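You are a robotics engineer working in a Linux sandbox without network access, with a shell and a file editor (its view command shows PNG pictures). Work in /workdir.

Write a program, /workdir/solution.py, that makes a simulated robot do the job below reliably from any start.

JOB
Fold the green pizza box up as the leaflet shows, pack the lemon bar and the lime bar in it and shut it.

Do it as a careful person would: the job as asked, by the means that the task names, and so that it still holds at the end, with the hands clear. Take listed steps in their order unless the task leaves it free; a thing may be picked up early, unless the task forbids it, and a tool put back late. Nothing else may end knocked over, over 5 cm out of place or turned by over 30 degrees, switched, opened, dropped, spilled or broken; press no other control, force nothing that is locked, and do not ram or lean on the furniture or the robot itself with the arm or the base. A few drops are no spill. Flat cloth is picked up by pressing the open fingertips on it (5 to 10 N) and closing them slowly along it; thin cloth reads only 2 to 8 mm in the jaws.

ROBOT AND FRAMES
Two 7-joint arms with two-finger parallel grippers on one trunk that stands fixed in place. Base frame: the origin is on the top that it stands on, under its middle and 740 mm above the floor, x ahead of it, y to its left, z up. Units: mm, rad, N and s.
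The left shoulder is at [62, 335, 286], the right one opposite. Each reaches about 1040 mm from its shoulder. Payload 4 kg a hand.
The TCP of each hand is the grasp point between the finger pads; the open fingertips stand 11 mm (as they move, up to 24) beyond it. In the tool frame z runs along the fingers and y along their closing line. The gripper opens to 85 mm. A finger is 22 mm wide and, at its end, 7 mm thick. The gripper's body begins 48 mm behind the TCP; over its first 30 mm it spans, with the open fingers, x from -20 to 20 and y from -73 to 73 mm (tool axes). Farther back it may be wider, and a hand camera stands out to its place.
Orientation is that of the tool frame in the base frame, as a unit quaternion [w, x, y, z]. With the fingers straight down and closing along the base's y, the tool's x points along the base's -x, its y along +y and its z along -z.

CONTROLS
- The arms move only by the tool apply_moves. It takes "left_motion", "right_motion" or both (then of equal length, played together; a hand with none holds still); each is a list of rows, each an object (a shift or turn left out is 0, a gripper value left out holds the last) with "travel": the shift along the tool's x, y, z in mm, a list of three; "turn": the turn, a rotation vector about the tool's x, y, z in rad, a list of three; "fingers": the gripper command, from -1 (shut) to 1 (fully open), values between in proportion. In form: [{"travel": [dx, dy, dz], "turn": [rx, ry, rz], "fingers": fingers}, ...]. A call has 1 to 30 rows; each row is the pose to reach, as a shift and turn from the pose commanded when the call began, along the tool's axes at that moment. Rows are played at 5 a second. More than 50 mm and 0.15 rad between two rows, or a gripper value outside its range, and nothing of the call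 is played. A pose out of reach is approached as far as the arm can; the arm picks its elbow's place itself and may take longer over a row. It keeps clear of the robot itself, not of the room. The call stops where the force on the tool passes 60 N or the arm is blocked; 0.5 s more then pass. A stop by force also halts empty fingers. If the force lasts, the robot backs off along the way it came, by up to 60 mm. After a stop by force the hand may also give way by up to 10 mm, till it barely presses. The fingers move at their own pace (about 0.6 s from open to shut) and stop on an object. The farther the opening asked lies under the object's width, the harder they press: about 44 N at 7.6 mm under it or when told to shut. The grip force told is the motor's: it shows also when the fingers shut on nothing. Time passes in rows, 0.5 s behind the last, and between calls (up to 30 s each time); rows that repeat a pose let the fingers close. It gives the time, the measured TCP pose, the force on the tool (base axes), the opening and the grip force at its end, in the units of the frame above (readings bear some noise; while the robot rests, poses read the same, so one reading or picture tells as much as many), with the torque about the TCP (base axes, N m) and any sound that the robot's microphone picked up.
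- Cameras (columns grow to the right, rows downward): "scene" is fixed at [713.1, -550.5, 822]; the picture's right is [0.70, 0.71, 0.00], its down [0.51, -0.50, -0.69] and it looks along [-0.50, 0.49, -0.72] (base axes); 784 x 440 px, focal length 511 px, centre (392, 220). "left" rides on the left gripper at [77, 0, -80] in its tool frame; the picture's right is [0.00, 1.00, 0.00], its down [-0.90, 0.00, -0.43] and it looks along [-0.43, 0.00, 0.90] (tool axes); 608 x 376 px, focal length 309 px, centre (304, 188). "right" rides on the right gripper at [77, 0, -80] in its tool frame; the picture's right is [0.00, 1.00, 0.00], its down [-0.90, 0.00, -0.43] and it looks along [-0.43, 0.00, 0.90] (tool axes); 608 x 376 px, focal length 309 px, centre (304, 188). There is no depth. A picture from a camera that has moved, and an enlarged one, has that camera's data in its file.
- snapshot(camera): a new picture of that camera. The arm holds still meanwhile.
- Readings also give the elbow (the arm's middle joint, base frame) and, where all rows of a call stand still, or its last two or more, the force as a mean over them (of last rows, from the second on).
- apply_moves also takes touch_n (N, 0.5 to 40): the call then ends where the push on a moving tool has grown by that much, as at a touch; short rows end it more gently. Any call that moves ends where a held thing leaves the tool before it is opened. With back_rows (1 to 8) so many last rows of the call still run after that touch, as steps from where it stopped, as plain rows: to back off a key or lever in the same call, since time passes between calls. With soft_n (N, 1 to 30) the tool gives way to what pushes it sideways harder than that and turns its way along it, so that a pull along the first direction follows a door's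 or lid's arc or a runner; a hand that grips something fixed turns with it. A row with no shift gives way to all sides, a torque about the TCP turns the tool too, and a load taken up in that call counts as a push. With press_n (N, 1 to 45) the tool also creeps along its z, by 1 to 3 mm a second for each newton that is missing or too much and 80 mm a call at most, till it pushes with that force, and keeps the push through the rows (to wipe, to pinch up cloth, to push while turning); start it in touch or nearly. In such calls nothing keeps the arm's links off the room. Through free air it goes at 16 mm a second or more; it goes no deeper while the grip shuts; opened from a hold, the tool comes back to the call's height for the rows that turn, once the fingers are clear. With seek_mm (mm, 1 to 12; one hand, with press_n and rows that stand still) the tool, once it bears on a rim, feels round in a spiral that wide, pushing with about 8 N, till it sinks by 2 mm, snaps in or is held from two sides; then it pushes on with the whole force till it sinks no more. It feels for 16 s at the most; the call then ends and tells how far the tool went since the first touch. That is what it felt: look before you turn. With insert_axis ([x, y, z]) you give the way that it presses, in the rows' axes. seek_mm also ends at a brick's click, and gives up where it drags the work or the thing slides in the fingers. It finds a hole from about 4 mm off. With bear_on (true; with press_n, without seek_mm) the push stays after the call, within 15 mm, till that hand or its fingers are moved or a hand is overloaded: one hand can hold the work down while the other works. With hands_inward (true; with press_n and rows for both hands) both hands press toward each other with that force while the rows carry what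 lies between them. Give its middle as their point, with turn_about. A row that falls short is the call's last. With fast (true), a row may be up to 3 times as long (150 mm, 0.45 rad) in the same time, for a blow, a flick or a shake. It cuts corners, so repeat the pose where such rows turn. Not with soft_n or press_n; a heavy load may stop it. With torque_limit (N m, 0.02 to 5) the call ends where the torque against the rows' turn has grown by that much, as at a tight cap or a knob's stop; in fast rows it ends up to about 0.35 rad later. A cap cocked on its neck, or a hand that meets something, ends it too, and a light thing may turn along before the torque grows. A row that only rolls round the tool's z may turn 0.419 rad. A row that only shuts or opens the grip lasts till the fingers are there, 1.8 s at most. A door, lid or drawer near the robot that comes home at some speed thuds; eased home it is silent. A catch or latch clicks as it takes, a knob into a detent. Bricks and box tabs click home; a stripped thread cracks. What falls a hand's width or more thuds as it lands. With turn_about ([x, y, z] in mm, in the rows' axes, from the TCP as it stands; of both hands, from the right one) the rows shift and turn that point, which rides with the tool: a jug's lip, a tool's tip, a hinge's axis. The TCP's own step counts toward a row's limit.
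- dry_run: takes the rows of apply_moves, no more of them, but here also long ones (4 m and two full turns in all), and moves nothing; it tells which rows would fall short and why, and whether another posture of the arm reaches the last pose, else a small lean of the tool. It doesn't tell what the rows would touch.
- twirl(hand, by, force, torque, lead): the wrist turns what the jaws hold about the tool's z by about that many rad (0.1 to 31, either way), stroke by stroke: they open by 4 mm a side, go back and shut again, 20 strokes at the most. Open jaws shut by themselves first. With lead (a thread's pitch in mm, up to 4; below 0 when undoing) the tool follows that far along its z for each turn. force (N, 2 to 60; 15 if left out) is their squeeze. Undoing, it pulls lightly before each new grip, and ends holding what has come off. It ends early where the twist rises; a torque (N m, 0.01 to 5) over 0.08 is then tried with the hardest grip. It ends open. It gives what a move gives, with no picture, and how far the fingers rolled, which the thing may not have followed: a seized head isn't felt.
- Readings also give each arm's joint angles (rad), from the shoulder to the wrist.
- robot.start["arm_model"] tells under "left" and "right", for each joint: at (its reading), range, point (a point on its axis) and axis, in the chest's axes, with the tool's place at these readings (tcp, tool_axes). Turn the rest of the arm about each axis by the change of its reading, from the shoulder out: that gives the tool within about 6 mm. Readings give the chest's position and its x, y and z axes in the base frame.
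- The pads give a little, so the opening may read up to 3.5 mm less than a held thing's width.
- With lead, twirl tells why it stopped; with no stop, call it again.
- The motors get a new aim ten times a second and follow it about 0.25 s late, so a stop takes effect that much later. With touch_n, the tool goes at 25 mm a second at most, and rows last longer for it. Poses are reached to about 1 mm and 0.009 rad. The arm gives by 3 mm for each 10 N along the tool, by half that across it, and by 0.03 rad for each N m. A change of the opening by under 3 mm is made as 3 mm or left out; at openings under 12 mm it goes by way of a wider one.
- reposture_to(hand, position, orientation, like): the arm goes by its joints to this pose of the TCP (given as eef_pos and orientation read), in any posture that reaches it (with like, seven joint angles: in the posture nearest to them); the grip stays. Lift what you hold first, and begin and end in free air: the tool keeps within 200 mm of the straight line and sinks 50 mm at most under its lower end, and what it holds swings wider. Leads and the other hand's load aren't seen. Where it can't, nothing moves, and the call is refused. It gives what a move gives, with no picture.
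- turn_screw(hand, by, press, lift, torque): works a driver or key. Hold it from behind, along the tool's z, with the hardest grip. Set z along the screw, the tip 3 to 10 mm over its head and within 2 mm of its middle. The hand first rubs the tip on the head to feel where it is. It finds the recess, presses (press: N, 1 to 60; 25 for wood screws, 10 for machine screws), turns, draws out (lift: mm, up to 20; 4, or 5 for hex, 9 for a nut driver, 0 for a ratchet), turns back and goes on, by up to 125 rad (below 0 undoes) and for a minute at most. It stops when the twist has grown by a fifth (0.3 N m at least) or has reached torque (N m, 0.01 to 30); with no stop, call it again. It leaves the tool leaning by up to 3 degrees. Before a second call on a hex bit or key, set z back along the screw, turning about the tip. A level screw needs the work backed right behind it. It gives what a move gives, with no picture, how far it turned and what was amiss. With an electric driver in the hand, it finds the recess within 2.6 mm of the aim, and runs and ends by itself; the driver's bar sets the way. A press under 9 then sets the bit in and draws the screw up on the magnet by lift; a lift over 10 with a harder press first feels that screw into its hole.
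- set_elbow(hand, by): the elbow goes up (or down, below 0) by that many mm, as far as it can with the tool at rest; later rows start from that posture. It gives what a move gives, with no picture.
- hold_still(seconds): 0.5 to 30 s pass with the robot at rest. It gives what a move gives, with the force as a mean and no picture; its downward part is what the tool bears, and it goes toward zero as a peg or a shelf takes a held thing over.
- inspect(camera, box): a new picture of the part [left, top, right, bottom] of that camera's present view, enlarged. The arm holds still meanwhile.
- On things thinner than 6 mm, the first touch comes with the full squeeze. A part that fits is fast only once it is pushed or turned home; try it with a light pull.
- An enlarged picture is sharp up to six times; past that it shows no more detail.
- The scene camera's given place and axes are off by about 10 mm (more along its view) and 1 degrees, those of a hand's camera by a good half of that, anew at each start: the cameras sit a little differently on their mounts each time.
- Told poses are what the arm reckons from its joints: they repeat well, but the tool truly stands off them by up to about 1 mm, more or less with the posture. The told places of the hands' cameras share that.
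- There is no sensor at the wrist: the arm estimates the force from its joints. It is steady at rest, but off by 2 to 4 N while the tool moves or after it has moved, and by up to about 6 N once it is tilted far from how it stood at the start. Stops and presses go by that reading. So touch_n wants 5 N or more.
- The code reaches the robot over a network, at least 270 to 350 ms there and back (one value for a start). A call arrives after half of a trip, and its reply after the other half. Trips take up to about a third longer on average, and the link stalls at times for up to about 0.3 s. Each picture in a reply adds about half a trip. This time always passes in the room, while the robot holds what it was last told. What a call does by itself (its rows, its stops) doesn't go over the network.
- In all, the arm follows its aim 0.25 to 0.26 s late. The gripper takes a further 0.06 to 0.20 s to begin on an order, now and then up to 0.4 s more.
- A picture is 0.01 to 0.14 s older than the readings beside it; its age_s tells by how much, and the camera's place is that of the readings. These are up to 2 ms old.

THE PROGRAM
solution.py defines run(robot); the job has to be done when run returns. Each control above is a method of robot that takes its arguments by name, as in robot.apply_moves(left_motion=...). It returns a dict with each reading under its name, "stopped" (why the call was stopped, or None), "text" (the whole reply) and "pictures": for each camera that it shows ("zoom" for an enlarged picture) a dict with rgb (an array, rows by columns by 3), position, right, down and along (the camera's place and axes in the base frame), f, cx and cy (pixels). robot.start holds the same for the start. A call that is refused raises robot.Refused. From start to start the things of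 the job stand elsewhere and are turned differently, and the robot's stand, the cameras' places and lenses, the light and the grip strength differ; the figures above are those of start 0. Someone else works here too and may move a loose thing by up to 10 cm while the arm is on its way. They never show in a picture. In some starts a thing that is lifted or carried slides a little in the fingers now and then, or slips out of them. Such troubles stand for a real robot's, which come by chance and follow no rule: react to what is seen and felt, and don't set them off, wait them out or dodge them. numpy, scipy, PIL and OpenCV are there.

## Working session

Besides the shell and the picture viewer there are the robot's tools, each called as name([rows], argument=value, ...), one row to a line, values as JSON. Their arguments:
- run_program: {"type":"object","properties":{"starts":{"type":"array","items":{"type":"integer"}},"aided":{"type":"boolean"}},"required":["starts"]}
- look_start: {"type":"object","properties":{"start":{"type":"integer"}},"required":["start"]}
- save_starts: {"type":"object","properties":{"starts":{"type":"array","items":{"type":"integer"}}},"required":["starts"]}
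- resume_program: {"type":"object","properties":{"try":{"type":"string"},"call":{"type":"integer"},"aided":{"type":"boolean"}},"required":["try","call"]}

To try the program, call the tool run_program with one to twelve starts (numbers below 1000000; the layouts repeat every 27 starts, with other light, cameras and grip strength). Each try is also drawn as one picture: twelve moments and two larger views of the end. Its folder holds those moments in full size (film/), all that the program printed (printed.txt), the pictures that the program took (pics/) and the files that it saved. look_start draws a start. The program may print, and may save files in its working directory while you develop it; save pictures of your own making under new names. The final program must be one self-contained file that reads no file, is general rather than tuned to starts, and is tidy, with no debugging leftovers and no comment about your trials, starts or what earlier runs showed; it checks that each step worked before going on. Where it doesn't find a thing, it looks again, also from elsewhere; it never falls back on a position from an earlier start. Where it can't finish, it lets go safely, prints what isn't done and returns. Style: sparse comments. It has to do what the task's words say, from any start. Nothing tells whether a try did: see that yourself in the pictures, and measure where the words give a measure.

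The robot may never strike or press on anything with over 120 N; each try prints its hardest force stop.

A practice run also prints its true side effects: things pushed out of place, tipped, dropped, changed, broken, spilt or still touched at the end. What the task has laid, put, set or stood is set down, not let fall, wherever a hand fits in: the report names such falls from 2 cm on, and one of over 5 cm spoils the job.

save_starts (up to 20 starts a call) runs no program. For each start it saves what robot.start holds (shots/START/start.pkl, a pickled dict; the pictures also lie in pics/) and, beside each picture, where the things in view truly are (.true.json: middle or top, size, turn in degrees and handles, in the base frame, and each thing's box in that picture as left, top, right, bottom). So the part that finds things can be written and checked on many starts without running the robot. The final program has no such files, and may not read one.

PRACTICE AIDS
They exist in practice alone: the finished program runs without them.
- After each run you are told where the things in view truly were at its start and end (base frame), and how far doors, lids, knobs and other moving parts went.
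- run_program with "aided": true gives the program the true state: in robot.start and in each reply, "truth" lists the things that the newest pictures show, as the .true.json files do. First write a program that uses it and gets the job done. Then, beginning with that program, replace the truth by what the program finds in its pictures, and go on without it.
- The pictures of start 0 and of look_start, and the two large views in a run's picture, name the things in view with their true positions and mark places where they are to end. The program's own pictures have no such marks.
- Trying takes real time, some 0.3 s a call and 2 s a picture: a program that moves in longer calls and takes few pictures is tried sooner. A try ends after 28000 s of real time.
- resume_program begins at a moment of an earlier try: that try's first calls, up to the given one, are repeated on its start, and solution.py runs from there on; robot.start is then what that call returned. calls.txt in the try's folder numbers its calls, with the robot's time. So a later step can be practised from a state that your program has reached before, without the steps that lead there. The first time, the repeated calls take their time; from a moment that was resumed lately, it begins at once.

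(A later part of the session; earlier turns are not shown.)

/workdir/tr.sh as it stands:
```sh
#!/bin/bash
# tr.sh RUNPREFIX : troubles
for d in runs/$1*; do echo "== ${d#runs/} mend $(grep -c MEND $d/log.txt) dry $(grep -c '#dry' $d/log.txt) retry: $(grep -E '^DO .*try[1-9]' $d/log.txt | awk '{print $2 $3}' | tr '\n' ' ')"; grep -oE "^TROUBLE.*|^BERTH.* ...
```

```bash
cd /workdir && ./tr.sh 107 150 | head -60; grep -nE "^DO|^DRAG|^CARRY|^TROUBLE|^STAND|^SLIDE|^PLAN|^ROOM|^SEE" runs/107_start1152/log.txt | cut -c1-190 | head -120
```

```text
== 107_start1134 mend 11 dry 0 retry: 
== 107_start1135 mend 18 dry 0 retry: LiftFronttry1 
== 107_start1138 mend 13 dry 0 retry: 
== 107_start1140 mend 15 dry 0 retry: 
== 107_start1142 mend 14 dry 0 retry: 
== 107_start1143 mend 11 dry 0 retry: 
== 107_start1145 mend 17 dry 0 retry: 
== 107_start1147 mend 10 dry 0 retry: PressLidtry1 
== 107_start1148 mend 17 dry 0 retry: LiftFronttry1 
== 107_start1152 mend 27 dry 0 retry: LowerLidtry1 LowerLidtry2 LowerLidtry3 LowerLidtry4 LowerLidtry4 LowerLidtry5 LowerLidtry6 LowerLidtry7 
      1 TROUBLE bringing the lid down does not work @do<h<advance<work
== 107_start1154 mend 7 dry 0 retry: 
== 107_start241 mend 12 dry 0 retry: 
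7:ROOM box(169 -1 12) lemon(-5 -217 71) lime(182 -255 78) table(-80 -456 608 720)
12:ROOM box(169 -1 12) lemon(-5 -217 71) lime(182 -255 78) table(-80 -456 608 720)
13:PLAN Fold s-:166 Fold s+:753 Ear e--:228 Ear e-+:354 Ear e+-:574 Ear e++:544 LiftFront:770 Roll:597 Lock:1298 Fold w-:519 Fold w+:821 Fold flap:528 RaiseBack:403 Pack:1274 Pack:1292 Lower
14:DO Fold s+ try0 box(169 -1 12) left:(144 54 25) h180 l(0 10) right:(-42 -3 29) h-45 l(7 -7)
15:CARRY lime left 1/1 (182 -255 78)->(340 -360 300)
45:DO Fold s+ try0 box(167 0 12) left:(144 54 25) h180 l(0 10) right:(-42 -3 29) h-45 l(7 -7)
68:SEE Fold s+ s+=92 e+-=-37 e++=-36 err([ 1.9 -2.6 -0.2]) 
69:DRAG left (76 0 43) h-90 l(0 0) (169 -2 12)->(210 -110 24) n13
82:DO Fold s- try0 box(208 -111 24) left:(-144 50 24) h180 l(0 0) right:(44 -4 28) h0 l(0 -10)
104:SEE Fold s- s-=90 e--=-34 e-+=-33 err([ 1.9 -0.9 -0. ]) 
105:DO Ear e-+ try0 box(211 -109 23) left:(-121 82 40) h-45 l(-8 -8) right:(4 -129 28) h45 l(8 -8)
120:SEE Ear e-+ e-+=92 err([-0.3 -0.4 -0.3]) 
121:DRAG left (76 0 43) h-90 l(0 0) (213 -108 22)->(165 -44 12) n11
132:DO Ear e+- try0 box(165 -45 12) right:(122 -87 41) h135 l(8 -8) left:(0 50 28) h-0 l(0 12)
147:SEE Ear e+- e+-=94 err([-0.5 -1.6 -0.4]) 
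148:DO Ear e++ try0 box(163 -47 13) left:(122 87 41) h45 l(8 8) right:(-42 0 27) h-45 l(0 0)
164:SEE Ear e++ e++=90 err([-0.2 -0.7  0.5]) 
165:DO Ear e-- try0 box(165 -46 12) left:(-121 -82 40) h-135 l(-8 8) right:(47 0 29) h0 l(12 0)
182:SEE Ear e-- e--=89 err([ 0.5 -0.8 -0.4]) 
183:DO LiftFront try0 box(166 -45 13) right:(91 -170 25) h0 l(0 8) left:(0 -6 28) h0 l(0 10)
199:SEE LiftFront front=21 err([ 1. -1.  0.]) 
200:DO Roll try0 box(165 -46 12) left:(23 -208 40) h-90 l(8 0) right:(-37 170 28) h90 l(-18 0)
220:SEE Roll front=89 err([ 1.5 -0.8 -0.4]) 
221:DO Lock try0 box(165 -47 12) left:(-40 -76 74) h0 l(0 0)
235:SEE Lock  err([-0.3  0.5 -0.3]) 
236:DO Fold w+ try0 box(164 -46 12) right:(131 223 24) h0 l(0 0) left:(-45 210 28) h135 l(-13 -13)
255:SEE Fold w+ w+=60 err([ 2.  -0.8 -0.2]) 
256:DO Fold w- try0 box(166 -47 12) right:(-131 223 24) h180 l(0 0) left:(45 210 28) h45 l(13 -13)
281:SEE Fold w- w-=60 err([ 0.9 -0.  -0.5]) 
282:DRAG left (0 -78 43) h0 l(0 0) (165 -46 12)->(180 0 -12) n9
299:DO Fold flap try0 box(180 0 -12) left:(39 344 25) h90 l(10 0) right:(-3 172 28) h135 l(-7 -7)
318:SEE Fold flap flap=101 err([ 2.1 -0.5  0.2]) 
319:DO RaiseBack try0 box(181 0 -12) left:(21 319 51) h90 l(8 12) right:(0 -78 43) h0 l(0 0)
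334:STANDBACK False set()
337:SEE RaiseBack back=39 err([-1.5  0.7 -0.1]) back:+39 lid:-22
338:CARRY lime right 0/0 (341 -360 120)->(188 46 -12)
360:CARRY lemon left 1/1 (-5 -217 71)->(176 -18 -12)
382:DRAG left (0 -78 43) h0 l(0 0) (180 1 -12)->(180 -66 0) n9
393:DO LowerLid try0 box(180 -66 0) left:(-126 199 153) h180 l(-12 0) right:(126 199 153) h180 l(12 0)
399:STANDBACK False set()
405:STANDBACK True set()
412:STANDBACK True set()
431:STANDBACK False set()
435:STANDBACK True set()
445:STANDBACK True set()
453:STANDBACK True set()
460:SEE LowerLid back=60 lid=7 err([ 0.6 30.8  0.3]) front:-97 back:+34 lid:-32 flap:-77 e-+:-130
461:DO LowerLid try1 box(179 -107 0) left:(-126 199 153) h0 l(-12 0) right:(126 199 153) h180 l(12 0)
486:STANDBACK False set()
492:STANDBACK True set()
497:STANDBACK True set()
501:SEE LowerLid back=50 lid=19 err([ 1.1 20.1  0.2]) front:-97 back:+24 lid:-21 flap:-76 e-+:-130
502:DO LowerLid try2 box(179 -118 0) left:(-126 199 153) h0 l(-12 0) right:(126 199 153) h180 l(12 0)
507:STANDBACK False set()
525:STANDBACK False set()
528:SEE LowerLid back=50 lid=20 err([ 1.  21.1  0.2]) front:-97 e++:-6 back:+25 lid:-22 flap:-75 e-+:-130
529:DO LowerLid try3 box(179 -117 0) left:(-126 199 153) h0 l(-12 0) right:(126 199 153) h180 l(12 0)
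534:STANDBACK False set()
551:STANDBACK False set()
554:STANDBACK True set()
558:STANDBACK True set()
562:SEE LowerLid back=33 lid=35 err([ 0.8 14.1  0.1]) front:-19 rim:-27 inner:-42 e++:-78 back:+8 flap:-75 w-:+17 e-+:-89
563:DO LowerLid try4 box(179 -124 0) left:(-126 199 153) h180 l(-12 0) right:(126 199 153) h180 l(12 0)
572:DO LowerLid try4 box(180 -134 0) left:(-126 199 153) h0 l(-12 0) right:(126 199 153) h180 l(12 0)
576:STANDBACK False set()
590:STANDBACK False set()
596:STANDBACK True set()
600:STANDBACK True set()
604:STANDBACK True set()
608:SEE LowerLid back=61 lid=12 err([ 1.2 50.9  0.1]) front:+16 rim:-65 inner:-40 e++:-74 back:+37 lid:-25 flap:-86 w-:+39 e-+:-89
609:DRAG left (0 -78 43) h0 l(0 0) (179 -125 0)->(180 -66 0) n7
612:STANDBACK False set()
617:STANDBACK True set()
623:STANDBACK True set()
629:DO LowerLid try5 box(180 -154 0) left:(-126 203 152) h0 l(-12 10) right:(126 203 152) h180 l(12 10)
646:STANDBACK False set()
660:STANDBACK False set()
666:STANDBACK True set()
669:SEE LowerLid back=51 lid=13 err([ 0.9 18.1  0.3]) e+-:-92 front:-21 rim:-69 inner:-47 e++:-21 back:+26 e--:-51 w+:+27 lid:-25 flap:-78 w-:+27 e-+:-142
670:DO LowerLid try6 box(179 -158 0) left:(-126 203 152) h0 l(-12 10) right:(126 203 152) h180 l(12 10)
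676:STANDBACK False set()
691:STANDBACK False set()
695:STANDBACK True set()
698:SEE LowerLid back=51 lid=12 err([ 1.1 17.6  0.2]) e+-:-92 front:-20 rim:-70 inner:-48 e++:-21 back:+27 e--:-51 w+:+28 lid:-26 flap:-76 w-:+25 e-+:-143
699:DO LowerLid try7 box(179 -158 0) left:(-126 203 152) h0 l(-12 10) right:(126 199 153) h180 l(12 0)
700:TROUBLE bringing the lid down does not work @do<h<advance<work
```

View /workdir/runs/107_start1152/film.png

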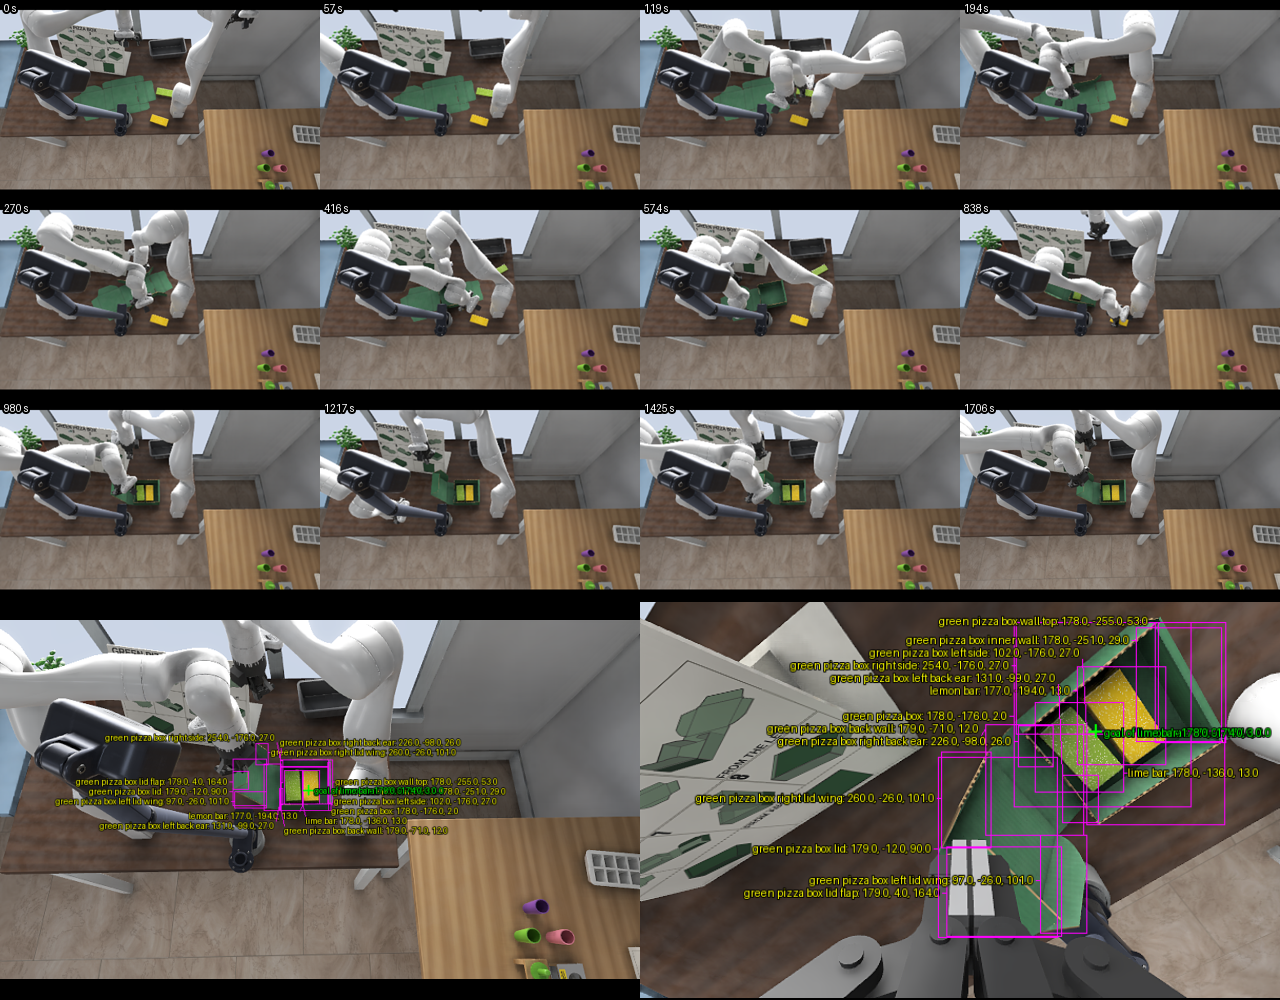

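```bash
cd /workdir && sed -n '319,340p;380,462p' runs/107_start1152/log.txt | cut -c1-250
```

```text
DO RaiseBack try0 box(181 0 -12) left:(21 319 51) h90 l(8 12) right:(0 -78 43) h0 l(0 0)
  #373 736s apply |l*20 p(268 309 144) w0/31 F(1 1 0) |r*20 p(166 -75 144) w30/0 F(1 0 -3) 
  ~ (180 0 -12) sh0.76 d1.6 
  SEE  err([ 1.  -0.6  0.1]) 
  #377 740s apply |l F(1 1 0) |r*5 p(164 -76 42) w30/0 F(2 1 -2) 
  #378 742s apply |l F(1 1 0) |r*3 p(164 -76 43) w10/40 F(2 1 -2)  T: inner=100
  #379 743s apply |l*4 p(267 308 51) w0/30 F(-1 1 1) |r F(2 1 -3) 
  #380 745s apply |l F(-2 0 1) |r*3 p(163 -82 43) w10/40 F(1 0 -1)  T: box(179 -1 -12)
  #381 747s apply |l*5 p(262 285 50) w0/30 F(2 8 -2) |r F(0 -6 1)  T: box(178 -4 -12)
  #382 748s apply |l F(0 8 0) |r*3 p(163 -78 44) w10/40 F(-1 -10 2)  T: lid=6 box(179 -2 -12)
  #383 752s apply |l*18 p(216 72 210) w0/30 F(1 3 0) |r F(1 -1 0)  T: lid=48 box(180 2 -12)
  #384 758s hold_ |l F(1 3 0) |r F(1 -1 0) 
  #385 762s apply |l*15 p(264 299 108) w0/30 F(1 1 -1) |r F(1 0 0)  T: lid=23
  #386 764s apply |l F(1 1 -1) |r*3 p(165 -74 42) w30/0 F(0 0 -2)  T: front=90
  #387 765s apply |l*3 p(264 298 144) w0/30 F(1 1 -1) |r*3 p(166 -70 143) w30/0 F(0 -1 -2) 
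STANDBACK False set()
  #389 770s apply |l*18 p(246 15 331) w0/30 F(1 4 -1) |r*18 p(400 -184 330) w0/29 F(1 -1 -3) 
  ~ (178 3 -12) sh0.64 d1.8 back=39±1
SEE RaiseBack back=39 err([-1.5  0.7 -0.1]) back:+39 lid:-22
CARRY lime right 0/0 (341 -360 120)->(188 46 -12)
  #393 780s apply |l*28 p(361 118 329) w0/30 F(0 0 -1) |r*28 p(318 -208 193) w66/0 F(1 0 -2) 
  #395 783s apply |l*10 p(361 118 329) w0/30 F(0 0 -1) |r*10 p(289 -218 144) w66/0 F(2 -1 -3) 
  ~ (180 1 -12) sh0.64 d1.6 
  SEE  err([-0.1 -1.1 -0. ]) back:+11 lid:-22
DRAG left (0 -78 43) h0 l(0 0) (180 1 -12)->(180 -66 0) n9
  #447 860s apply |l*4 p(164 -76 144) w30/0 F(0 3 1) |r*4 p(362 -117 330) w0/28 F(1 -2 -2) 
  ~ (180 1 -12) sh0.58 d1.7 
  SEE  err([-0.5 -0.7 -0. ]) back:+11 lid:-22
  #450 863s apply |l*5 p(163 -74 43) w30/0 F(1 2 1) |r F(1 -2 -2) 
  #451 864s apply |l*3 p(163 -74 43) w9/39 F(-1 1 -1) |r F(1 -2 -2)  T: inner=101
  #452 867s apply |l*9 p(180 -144 43) w9/40 F(-1 1 -1) |r F(1 -2 -2)  T: box(180 -66 0) lemon(179 -85 0)(0, 13.0) lime(181 -19 -1)(0, 13.0)
  #453 869s apply |l*3 p(180 -144 44) w30/0 F(-2 2 0) |r F(1 -2 -2)  T: box(180 -65 0)
  #454 870s apply |l*3 p(180 -144 144) w30/0 F(-2 3 -2) |r F(1 -1 -2) 
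  ~ (180 -66 0) sh0.56 d1.7 
  SEE  err([ 0.3 -0.9  0.2]) back:+12 lid:-22
DO LowerLid try0 box(180 -66 0) left:(-126 199 153) h180 l(-12 0) right:(126 199 153) h180 l(12 0)
  #458 874s apply |l*6 p(220 -95 331) w0/30 F(-1 1 -1) |r F(1 -2 -2) 
  #460 880s apply |l*23 p(55 133 208) w0/30 F(0 1 -1) |r F(1 -2 -2) 
  #462 883s apply |l F(0 1 -1) |r*9 p(184 -47 144) w0/28 F(2 -2 -1) 
  #464 887s apply |l F(0 1 -1) |r*13 p(304 132 206) w0/29 F(0 -1 -3) 
  ~ (181 -67 0) sh0.45 d1.8 
STANDBACK False set()
  #468 892s apply |l F(0 1 -1) |r*11 p(329 -123 240) w0/28 F(1 1 -3) 
  #470 897s apply |l*21 p(361 118 330) w0/30 F(-1 2 0) |r F(1 1 -2) 
  #472 900s apply |l F(-1 2 0) |r*8 p(176 18 331) w0/29 F(2 -1 -2) 
  ~ (181 -68 0) sh0.49 d1.8 
  ~ (181 -68 0) sh0.49 d1.8 
STANDBACK True set()
  #476 905s apply |l F(-1 2 0) |r*8 p(257 -157 330) w0/28 F(1 0 -2) 
  #478 910s apply |l F(-1 2 0) |r*20 p(343 -123 239) w0/28 F(1 -2 -2) 
  #480 917s apply |l*26 p(24 -34 331) w0/30 F(0 1 -1) |r F(1 -2 -2) 
  #482 920s apply |l F(0 2 0) |r*5 p(248 -15 329) w0/29 F(1 -1 -1) 
  ~ (180 -68 0) sh0.43 d1.8 
  ~ (180 -68 0) sh0.43 d1.8 
STANDBACK True set()
  #486 925s apply |l F(0 2 0) |r*7 p(319 -138 144) w0/28 F(1 0 -2) 
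  #488 931s apply |l*26 p(362 117 329) w0/30 F(0 2 -1) |r F(1 0 -2) 
  #490 936s apply |l F(0 2 -1) |r*19 p(176 18 240) w0/29 F(2 -2 -1) 
  ~ (181 -66 0) sh0.55 d1.7 
  SEE  err([ 0.9 -1.   0.3]) back:+11 lid:-22
  #494 940s apply |l F(0 2 -1) |r*8 p(273 -90 401) w0/28 F(2 -1 -3) 
  #496 943s apply |l F(0 2 -1) |r*8 p(149 -149 145) w0/29 F(2 -3 -1) 
  #498 948s apply |l*21 p(54 130 207) w0/30 F(-1 1 -1) |r F(2 -3 -1) 
  #500 952s apply |l F(-1 1 -1) |r*9 p(305 133 208) w0/28 F(2 -2 -1) 
  #501 954s set_e |l F(-1 0 -1) |r F(2 -1 -3) right hand out of reach, approached as far as the arm can: row 1
  MEND right 93->32
  #503 956s apply |l*3 p(54 140 146) w0/30 F(1 1 1) |r*3 p(305 141 146) w0/28 F(1 -1 -2) 
  #504 958s apply |l*6 p(95 139 146) w0/30 F(-12 3 -1) |r*6 p(268 139 146) w0/29 F(12 -2 -2)  T: w+=101 w-=101 box(183 -66 0) lemon(182 -85 0)(0, 13.0) lime(183 -19 -1)(0, 13.0)
  #505 965s apply |l*30 p(99 -111 122) w0/30 F(-2 1 1) |r*30 p(264 -110 123) w0/29 F(4 -1 -1)  T: back=35 w+=87 lid=77 w-=89 box(182 -137 1) lemon(183 -156 1)(0, 13.0) lime(183 -97 5)(0, 13.0)
  #506 967s apply |l*5 p(100 -120 80) w0/30 F(-2 2 0) |r*5 p(263 -121 79) w0/28 F(4 -1 0)  T: w+=84 w-=94 box(178 -138 0) lemon(176 -156 1)(0, 13.0) lime(177 -98 4)(0, 13.0)
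  #507 973s hold_ |l F(-2 3 0) |r F(4 -1 0) 
  #508 975s apply |l*4 p(71 -121 80) w0/31 F(0 2 -1) |r*4 p(292 -121 79) w0/28 F(2 0 -2)  T: back=26 w+=61 w-=61
  #509 976s apply |l*2 p(71 -120 144) w0/30 F(0 2 0) |r*2 p(292 -120 143) w0/29 F(1 0 -3)  T: lid=39
STANDBACK False set()
  #511 980s apply |l*14 p(101 -33 239) w0/31 F(-2 0 0) |r*14 p(310 -60 239) w0/29 F(2 -2 -2) 
  ~ (179 -65 0) sh0.25 d2.0 back=81±4 lid=3±5
  ~ (186 50 -22) sh0.21 d2.3 back=96±3 lid=64±4
STANDBACK True set()
  #515 988s apply |l*13 p(360 119 329) w0/30 F(-2 1 -1) |r*13 p(420 -178 401) w0/29 F(2 0 -2) 
  #517 992s apply |l F(-1 1 -2) |r*19 p(310 -60 240) w0/28 F(1 0 -1) 
  #519 998s apply |l*19 p(400 485 329) w0/30 F(1 1 0) |r*19 p(401 -486 329) w0/29 F(1 -3 -2) 
  #520 999s set_e |l F(-1 1 -1) |r F(1 -3 -2) left hand out of reach, approached as far as the arm can: row 1
  MEND left 123->64
  #521 1003s repos |l F(-1 4 -2) |r F(1 -3 -2) 
  #523 1008s apply |l*19 p(361 117 330) w0/30 F(-1 1 -1) |r*19 p(311 -60 240) w0/29 F(3 -1 -1) 
  ~ (179 -79 0) sh0.25 d2.7 back=76±3 lid=-0±3
  ~ (179 -102 0) sh0.37 d2.3 back=65±2 lid=6±2
STANDBACK True set()
  #527 1017s apply |l F(-1 1 -1) |r*20 p(393 -170 240) w0/29 F(1 -1 -1) 
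  #529 1021s apply |l*13 p(100 -33 239) w0/30 F(-1 1 1) |r F(1 -1 -2) 
  #530 1022s set_e |l F(0 1 -1) |r F(1 -1 -2) left hand out of reach, approached as far as the arm can: row 1
  MEND left 94->72
  #532 1025s apply |l F(0 1 -1) |r*7 p(310 -60 240) w0/28 F(1 -1 -2) 
  ~ (179 -101 0) sh0.27 d2.3 back=17±6 lid=86±5
  ~ (200 49 -20) sh0.25 d2.6 front=97±8 rim=118±14 inner=97±14 back=103±4 lid=30±5 flap=84±4 s-=78±1 w-=88±20 e--=27±3 e-+=1±3 s+=81±2 w+=84±3 e+-=-33±2 e++=89±20
STANDBACK True set()
  #536 1040s apply |l F(0 1 -1) |r*6 p(374 -39 400) w0/28 F(-1 -2 -2) 
  #538 1042s apply |l F(0 1 -1) |r*7 p(321 -130 144) w0/29 F(2 -1 0) 
  #540 1047s apply |l*13 p(362 118 329) w0/30 F(-1 2 -1) |r F(2 -1 0) 
  #542 1053s apply |l F(-2 1 0) |r*23 p(310 -60 241) w0/28 F(3 0 -3) 
  ~ (179 -78 0) sh0.29 d2.5 back=42±2 lid=46±2
  ~ (179 -107 0) sh0.52 d2.4 front=-8±6 rim=84±13 inner=100±15 back=60±2 lid=7±2 flap=24±5 s-=91±1 w-=60±20 e--=89±20 e-+=-38±18 s+=92±1 w+=60±1 e+-=92±20 e++=85±2
SEE LowerLid back=60 lid=7 err([ 0.6 30.8  0.3]) front:-97 back:+34 lid:-32 flap:-77 e-+:-130
DO LowerLid try1 box(179 -107 0) left:(-126 199 153) h0 l(-12 0) right:(126 199 153) h180 l(12 0)
  #546 1071s apply |l*6 p(250 208 330) w0/30 F(0 1 -1) |r*6 p(226 -44 399) w0/28 F(2 -2 -1) 
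```

```bash
cd /workdir && grep -n "^class \|^def " src/d_jobs.py && sed -n '1,75p' src/d_jobs.py && awk '/^class RaiseBack/,/^class Pack/' src/d_jobs.py && awk '/^class LowerLid/,0' src/d_jobs.py
```

```text
18:class Way(NamedTuple):
28:def over(pose):
32:def stances(leans):
40:def holders(places, angles, leans=(10, 18)):
50:class Step:
63:class Fold(Step):
112:class Ear(Step):
157:class LiftFront(Step):
186:class Roll(Step):
236:class Lock(Step):
271:def pinches(wall):
281:class RaiseBack(Step):
316:def bar_grip(lean, along=0):
322:def grip_strain(things, pose, spots):
328:def pinned(spots):
337:class Pack(Step):
358:def lid_point(back, lid, along, inward):
363:class LowerLid(Step):
398:class PressLid(Step):
424:def stages():


# ---------------------------------------------------------------- the steps of the job, in the box frame

HOVER = 144.0
SIDES, WINGS = ([(kind, sx) for sx in (-1, 1)] for kind in ("side", "wing"))
EARS = [("ear", sx, sy) for sx in (-1, 1) for sy in (-1, 1)]
SIDES_UP = {**dict.fromkeys(SIDES, 92), **dict.fromkeys(EARS, -35)}
EARS_IN = {**dict.fromkeys(SIDES, 89), **dict.fromkeys(EARS, 90)}
TRAY = {**EARS_IN, "front": 90, "rim": 81, "inner": 98}
LID_READY = {**TRAY, **dict.fromkeys(WINGS, 61), "flap": 100}
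OPEN_BOX = {**LID_READY, "back": 40}
SHUT_BOX = {**LID_READY, **dict.fromkeys(WINGS, 88), "back": 90, "lid": 90}
FRONT_FOOT = [(-45, -END_Y, 0), (45, -END_Y, 0)]
HINGES = {name: (-60 if name in EARS else 0, 125) for name in PANELS if name != "floor"}


class Way(NamedTuple):
    """A manner in which one hand can play its part: key poses from hovering on, what the step makes its rows from,
    the line along which it pushes or holds, and the points that have to lie on the table."""
    poses: list
    at: object
    cost: float
    line: float = 0.0
    footing: list = None


def over(pose):
    return pose.raised(max(HOVER - pose.p[2], 50))


def stances(leans):
    """Tool orientations that lean about one of their own axes only, so that the pads bear on a face or an edge."""
    for heading in range(0, 360, 45):
        yield tool(heading), 0.0
        for lean, way in itertools.product(leans, range(0, 360, 90)):
            yield tool(heading, toward(heading + way, lean)), (lean / 20) ** 2


def holders(places, angles, leans=(10, 18)):
    """Ways to press the card onto the table at one of the places (x, y, cost, line)."""
    walls = cKDTree(box_points(angles, 6))
    for (x, y, cost, line), (R, awkward) in itertools.product(places, stances(leans)):
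        q = tip_at(x, y, CARD, R)
        centres, radii = balls_of([q])
        if (walls.query(centres[0, 4:])[0] - radii[4:]).min() > 3:
            yield Way([over(q), q], q, cost + 0.6 * awkward, line, [(x, y, 0)])


class Step:
    """parts: the ways for each hand; shapes: the box as it passes; result: the angles that it should leave;
    relapses: those that it may leave instead; watch: the hinges to look at afterwards, with the ranges to search."""
    result, relapses, watch, seen_from_afar = {}, (), {}, False

    def done(self, angles):
        return True

    def falls_back(self, angles):
        """Whether the stage before has to be done again when this step has failed."""
        return False


class Fold(Step):
    """Lifts a panel by its edge and bends it well past upright, since the crease springs back."""

    def __init__(self, panel, hinge, length, before, bend, least, lines, holds):
        self.name = "folding up the flap" if panel == "flap" else "folding up a " + panel[0]
        self.panel, self.hinge, self.length, self.bend, self.least = panel, hinge, length, bend, least
        self.ears = [ear for ear in EARS if panel == ("side", ear[1])]
        self.shapes = [{**before, panel: a, **dict.fromkeys(self.ears, b)} for a, b in ((20, 0), (55, 0), (90, -40))]
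        self.result = {panel: least + 6, **dict.fromkeys(self.ears, -35)}
        self.watch = {panel: (0, 112), **dict.fromkeys(self.ears, (-60, 5))}
        places = [(*place([u, v, 0], hinge)[:2], abs(v) / 120, v) for u, v in holds]
        self.parts = [list(self.workers(lines)), list(holders(places, {**before, **dict.fromkeys(SIDES, 92)}))]

class RaiseBack(Step):
    """One hand tips the tray so that the other gets behind the lid's end and swings lid and back wall up."""
    name, result, watch = "raising the back wall", {"back": 40}, {"back": (0, 70)}
    seen_from_afar = True
    shapes = [{**LID_READY, "back": a} for a in (8, 30, 60, 90)]

    def __init__(self):
        ways = []
        for x, heading, lean in itertools.product((-20, 20), (90, 270), (0, -8, 8, -16, 16)):
            def at(u, z, x=x, R=tool(heading, (lean, 12)), edge=-11 * sin(heading)):
                return Pose(np.array([x, END_Y + u, z]) - R @ [edge, 0, tip_reach(0) - 14], R)
            poses = [over(at(225, 43)), at(225, 43), at(*self.arc(50)), at(*self.arc(95))]
            ways.append(Way(poses, at, (lean / 20) ** 2))
        self.parts = [ways, pinches("front")]

    @staticmethod
    def arc(a):
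        return 202 * cos(a) + 1.5 * sin(a), 1.5 + 202 * sin(a)

    def perform(self, angles, attempt, hand, holder):
        at, grip, foot = hand.at, holder.at.opened(2), np.array([0, -83, 0])
        tipped = lambda a: Pose(foot + turn([a, 0, 0]) @ (grip.p - foot), turn([a, 0, 0]) @ grip.R, 2)
        holder.pinch()
        hand.go(30, at(225, 43))
        holder.go(5, *map(tipped, (3, 6, 9)))
        hand.go(6, at(198.5 - 1.5 * attempt, 43))
        holder.go(5, *map(tipped, (6, 3, 0)))
        hand.go(20, *[at(*self.arc(a)) for a in (18, 25, 35, 45, 55, 65, 75, 85, 95)])
        hand.arms.wait(5)
        hand.go(20, *[at(*self.arc(a)) for a in range(80, 29, -10)], at(215, 100))

    def done(self, angles):
        return angles.get("back", 0) > 25


def bar_grip(lean, along=0):
    """A way to hold a bar by its long sides, in its own frame."""
    q = tip_at(along - 11 * sin(lean), 0, 5 - 2 * abs(sin(lean)), tool(0, (lean, 0)), w=46).opened(66)
    return Way([over(q), q], q, (lean / 22) ** 2 + (along / 50) ** 2)


def grip_strain(things, pose, spots):
    centres, radii = balls_of([pose])
    gap = things.query(place_all(centres[0], spots), distance_upper_bound=80)[0] - radii
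    return strain(gap[:, 4:].min(1), 10) + strain(gap[:, :4].min(1) + 6, 6)


def pinned(spots):
    """No end of cost where a bar reaches under one of the robot's feet, so that it can't be lifted."""
    return strain(trunk_gap(place_all(bar_points(12), spots)).min(1), 1)


BAR_GRIPS = [bar_grip(lean) for lean in (0, -10, 10, -20, 20, -32, 32, -45)]
TUG_GRIPS = [bar_grip(lean, along) for lean in range(-35, 36, 7) for along in (-40, -20, 0, 20, 40)]


class Pack(Step):
class LowerLid(Step):
    """Both hands squeeze the wings inward and carry the lid by them till they stick between the sides."""
    name, watch = "bringing the lid down", {"back": (30, 100), "lid": (0, 92)}
    result, seen_from_afar = {"back": 88, "lid": 60, **dict.fromkeys(WINGS, 88)}, True
    shapes = [{**LID_READY, "back": a, "lid": b} for a, b in ((40, 0), (70, 0), (90, 40))]
    COURSE = ((50, 0, 0), (60, 0, 0), (70, 0, 0), (80, 5, 0), (88, 10, 0), (90, 20, 0), (90, 28, 5), (90, 36, 10),
              (90, 44, 12), (90, 52, 12), (90, 60, 12), (90, 68, 12), (90, 76, 12))

    def __init__(self):
        self.parts = [list(self.squeezers(sx)) for sx in (-1, 1)]

    def squeezers(self, sx):
        for heading, lean in itertools.product((0, 180), (0, -10, 10)):
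            def at(x, back, lid, ahead=0, R=tool(heading, (12, lean)), edge=-11 * cos(heading)):
                y, z = lid_point(back, lid, 122, 24)
                return Pose(np.array([x, y - ahead, z]) - R @ [edge, 0, tip_reach(0)], R).mirrored(sx)
            poses = [at(110, 40, 0).raised(55), at(110, 40, 0), at(66, 40, 0), at(66, 70, 0), at(66, 90, 20),
                     at(66, 90, 48, 12), at(66, 90, 76, 12), at(95, 90, 76, 12)]
            yield Way(poses, at, (lean / 5) ** 2)

    def perform(self, angles, attempt, *hands):
        def both(step, *course):
            hands[0].together(hands[1], step, *([hand.at(*point) for point in course] for hand in hands))

        back, lid = angles["back"], angles.get("lid", 0)
        both(30, (110, back, lid))
        both(8, (66, back, lid))
        both(11, *[(66, *point) for point in self.COURSE if point[0] + point[1] > back + lid + 4])
        hands[0].arms.wait(5)
        both(8, (95, *self.COURSE[-1]))

    def done(self, angles):
        return angles.get("back", 0) + angles.get("lid", 0) > 135


class PressLid(Step):
    """Presses the lid home with one finger."""
    name, watch, shapes = "shutting the lid", {"lid": (20, 95)}, [SHUT_BOX]
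    result, seen_from_afar = {name: SHUT_BOX[name] for name in ("back", "lid", *WINGS)}, True

    def __init__(self):
        ways = []
        for R, cost in stances((12,)):
            def at(a, R=R):
                y, z = lid_point(90, a, 122, -CARD / 2)
                return tip_at(0, y, z + 8 * cos(a), R)
            ways.append(Way([at(40).raised(20), at(60), at(92)], at, cost))
        self.parts = [ways]

    def perform(self, angles, attempt, hand):
        hand.touch(18, 8, *map(hand.at, (50, 62, 70, 76, 82, 87, 90, 92)))
        hand.arms.wait(5)
        hand.go(6, hand.pose().raised(12))

    def done(self, angles):
        return angles.get("back", 0) + angles.get("lid", 0) > 174

    def falls_back(self, angles):
        return angles.get("back", 0) + angles.get("lid", 0) < 135


def stages():
    """The leaflet's order; the steps of one stage may come in any order."""
    sides = [Fold(("side", sx), (SIDE_X * sx, 0, 90 - 90 * sx), WALL, {}, bend=165, least=86, lines=(-50, 0, 50),
                  holds=[(-121, -50), (-121, 0), (-121, 50), (-85, -62), (-85, 62)]) for sx in (-1, 1)]
    wings = [Fold(("wing", sx), (LID_X * sx, 215, 90 - 90 * sx), FLAP, TRAY, bend=110, least=52,
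                  lines=sx * np.array([-20, 8, 35]), holds=[(-112, -45), (-112, 0), (-112, 45)]) for sx in (-1, 1)]
    flap = Fold("flap", (0, FLAP_Y, 90), FLAP, {**LID_READY, "flap": 0}, bend=175, least=96, lines=(-35, 0, 35),
                holds=[(-110, -35), (-110, 0), (-110, 35)])
    return [sides, [Ear(ear) for ear in EARS], [LiftFront()], [Roll()], [Lock()], wings, [flap],
            [RaiseBack()], [Pack(44)], [Pack(-19)], [LowerLid()], [PressLid()]]
```

```bash
cd /workdir && for d in runs/107* runs/105* runs/103*; do echo "${d#runs/}: $(awk '/^DO RaiseBack/,/^SEE RaiseBack/' $d/log.txt | grep -E 'T:|^SEE' | sed -E 's/.*T://; s/box\([^)]*\)//; s/err\([^)]*\)//' | tr '\n' '|' | tr -s ' ' | cut -c1-200)"; done; ls runs/107_start1152/pics | grep png | sort -n | awk -F_ '$1>380 && $1<560' | tr '\n' ' '
```

```text
107_start1134:  inner=100 | | | lid=7 | back=89 lid=11 | back=90 lid=9| lid=0| | back=40|SEE RaiseBack back=40 |
107_start1135:  inner=100 | | | lid=7 | back=88 lid=10| back=89 lid=9| lid=0| inner=99 | back=39|SEE RaiseBack back=39 |
107_start1138:  inner=100| | lid=7 | lid=11 back=88 | lid=9 back=89 | lid=0 | inner=100 |SEE RaiseBack back=39 back:-49|
107_start1140:  inner=100 | | | lid=7 | back=88 lid=10 | lid=9| lid=0| back=40|SEE RaiseBack back=40 |
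107_start1142:  inner=101| | | lid=6 | back=86 lid=15 | back=88 lid=11| lid=4|SEE RaiseBack back=42 back:-46|
107_start1143:  inner=100| | | lid=6 | back=88 lid=10| lid=9| lid=0| inner=99| back=40|SEE RaiseBack back=40 |
107_start1145:  | | | lid=7 | back=88 lid=11| back=90 lid=8| lid=0| inner=99| back=40|SEE RaiseBack back=41 |
107_start1147:  inner=100 | | | lid=7 | back=88 lid=10 | lid=9| lid=0| inner=99 |SEE RaiseBack back=39 back:-50|
107_start1148:  inner=100| | | lid=6 | lid=10 back=88 | lid=8 back=90| lid=0| back=40|SEE RaiseBack back=40 |
107_start1152:  inner=100| | | lid=6 | lid=48 | lid=23| front=90|SEE RaiseBack back=39 back:+39 lid:-22|
107_start1154:  inner=101| | | lid=7 | back=88 lid=11 | back=90 lid=8 | lid=0| back=40|SEE RaiseBack back=40 |
107_start241:  inner=100| | | lid=7 | lid=11 back=88 | lid=9 back=90| lid=0 | inner=99 | back=40|SEE RaiseBack back=40 |
105_start1026:  inner=100| | | lid=7 | back=89 lid=10| back=90 lid=9| lid=0 | |SEE RaiseBack back=40 back:-50|
105_start1029:  | | | lid=7 | back=88 lid=10 | back=90 lid=9| lid=0 | | back=40|SEE RaiseBack back=40 |
105_start1031:  inner=100 | | | lid=7 | back=89 lid=10 | lid=9 | lid=0| rim=79| back=40|SEE RaiseBack back=40 |
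105_start1043:  inner=101| | | lid=6 | lid=10 | lid=0| inner=100| back=40|SEE RaiseBack back=40 |
105_start1044:  inner=100 | | | lid=7 | lid=10| lid=9| lid=0| back=40|SEE RaiseBack back=40 |
105_start1046:  inner=100 | | | lid=7 | e-+=90 lid=10 back=89 | lid=9 back=90| lid=0| inner=99|SEE RaiseBack back=39 back:-50|
105_start1047:  inner=100 | | | lid=7 | lid=10 back=89 | lid=9 back=90| lid=0| rim=80| back=40|SEE RaiseBack back=40 |
105_start1048:  inner=100 | | | lid=7 | back=88 lid=10| lid=9| lid=0| back=40|SEE RaiseBack back=40 |
105_start1050:  inner=100 | | | lid=6 | back=87 lid=12| back=88 lid=11| lid=2| inner=100|SEE RaiseBack back=40 back:-48|
105_start1051:  inner=100 | | | lid=7 | lid=10 back=88 | lid=9 back=89| lid=0 | back=40|SEE RaiseBack back=39 |
105_start1052:  inner=100 | | | lid=6 | lid=11 back=88 | lid=9| lid=0| | back=39|SEE RaiseBack back=39 |
105_start1109:  inner=100| | | | lid=7 | back=89 lid=10 | back=90 lid=8| lid=0 | | back=40|SEE RaiseBack back=40 e--:-11|
103_start1001:  inner=100| | | | lid=7 | back=88 lid=12 | back=89 lid=10| lid=2 | inner=100 | back=39|SEE RaiseBack back=40 e--:-10|
103_start1014:  inner=100| | | | lid=6 | lid=11 | lid=9| lid=0 | inner=99 | back=39|SEE RaiseBack back=39 |
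103_start1022:  | | | | lid=7 | back=88 lid=10 | lid=9| lid=0| inner=99 | back=40|SEE RaiseBack back=40 |
103_start1033:  inner=100 | | | | lid=6 | lid=10| lid=9 | lid=0| back=40|SEE RaiseBack back=40 e+-:-12|
103_start1042:  inner=99 | | | lid=7 | lid=10| lid=8| lid=0| | back=40|SEE RaiseBack back=40 |
103_start1049:  inner=100 | | | lid=7 | back=88 lid=10 | lid=9 | lid=0 | inner=99 | back=40|SEE RaiseBack back=40 |
103_start1069:  inner=100 | | | lid=7 | lid=10 | lid=9| lid=0| rim=80| back=40|SEE RaiseBack back=40 |
103_start1088:  inner=100 | | | lid=7 | back=88 lid=11 | lid=9| lid=0|SEE RaiseBack back=39 back:-50|
103_start1099:  | | | lid=7 | back=88 lid=10| back=90 lid=9| lid=0| | back=40|SEE RaiseBack back=40 |
103_start1109:  inner=100| | | | lid=7 | lid=10 | lid=9| lid=0| rim=80| back=40|SEE RaiseBack back=40 |
103_start1111:  inner=100| | | lid=7 | back=89 lid=10 | back=90 lid=8| lid=0| back=40|SEE RaiseBack back=41 |
103_start147:  inner=99| | | lid=7 | back=88 lid=10 | back=89 lid=9| lid=0| back=40|SEE RaiseBack back=40 |
383_left.png 384_right.png 391_left.png 392_right.png 399_left.png 400_right.png 404_left.png 405_right.png 416_left.png 417_right.png 420_left.png 421_right.png 437_left.png 438_right.png 447_left.png 448_right.png 450_right.png 465_left.png 466_right.png 475_left.png 476_right.png 478_left.png 493_left.png 494_right.png 497_left.png 498_right.png 504_left.png 505_right.png 515_left.png 516_right.png 523_left.png 524_right.png 533_left.png 534_right.png 542_left.png 543_right.png 
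```

```bash
cd /workdir && python3 - <<'EOF'
import cv2, numpy as np
d='runs/107_start1152/pics/'
names=['383_left','384_right','391_left','392_right','420_left','421_right']
ims=[cv2.imread(d+n+'.png') for n in names]
for im,n in zip(ims,names): cv2.putText(im,n,(4,18),0,0.6,(0,0,255),2)
cv2.imwrite('v/a.png',np.vstack([np.hstack(ims[i:i+2]) for i in range(0,6,2)]))
EOF
grep -nE "e\+\+=|e-\+=|s\+=|s-=" runs/107_start1152/log.txt | grep "T:" | sed -E 's/ \|l.*T:/ T:/' | cut -c1-140 | head -50
```

```text
62:  #72 167s apply T: s+=6
63:  #73 173s apply T: e+-=-29 s+=148 e++=-29
64:  #74 179s hold_ T: e+-=-69 s+=158 e++=-69
65:  #75 181s apply T: e+-=-37 s+=92 e++=-37
76:  #88 206s apply T: s+=90 box(167 1 11)
98:  #114 250s apply T: s-=4 box(209 -108 23)
99:  #115 256s apply T: e--=-23 s-=146 e-+=-23 box(210 -107 23)
100:  #116 262s hold_ T: e--=-67 s-=158 e-+=-67
101:  #117 264s apply T: e--=-35 s-=91 e-+=-35
113:  #131 290s apply T: s-=82 e-+=161 box(213 -108 22)
115:  #133 296s apply T: e-+=92
117:  #135 301s apply T: s-=87
140:  #160 342s apply T: e+-=160 s+=82 box(164 -45 13)
144:  #164 352s apply T: s+=92
157:  #180 381s apply T: s+=83 e++=158
159:  #182 387s apply T: e++=91
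161:  #184 392s apply T: s+=92
175:  #202 426s apply T: e--=156 s-=81
177:  #204 432s apply T: e--=89 s-=79
179:  #206 437s apply T: s-=90
```

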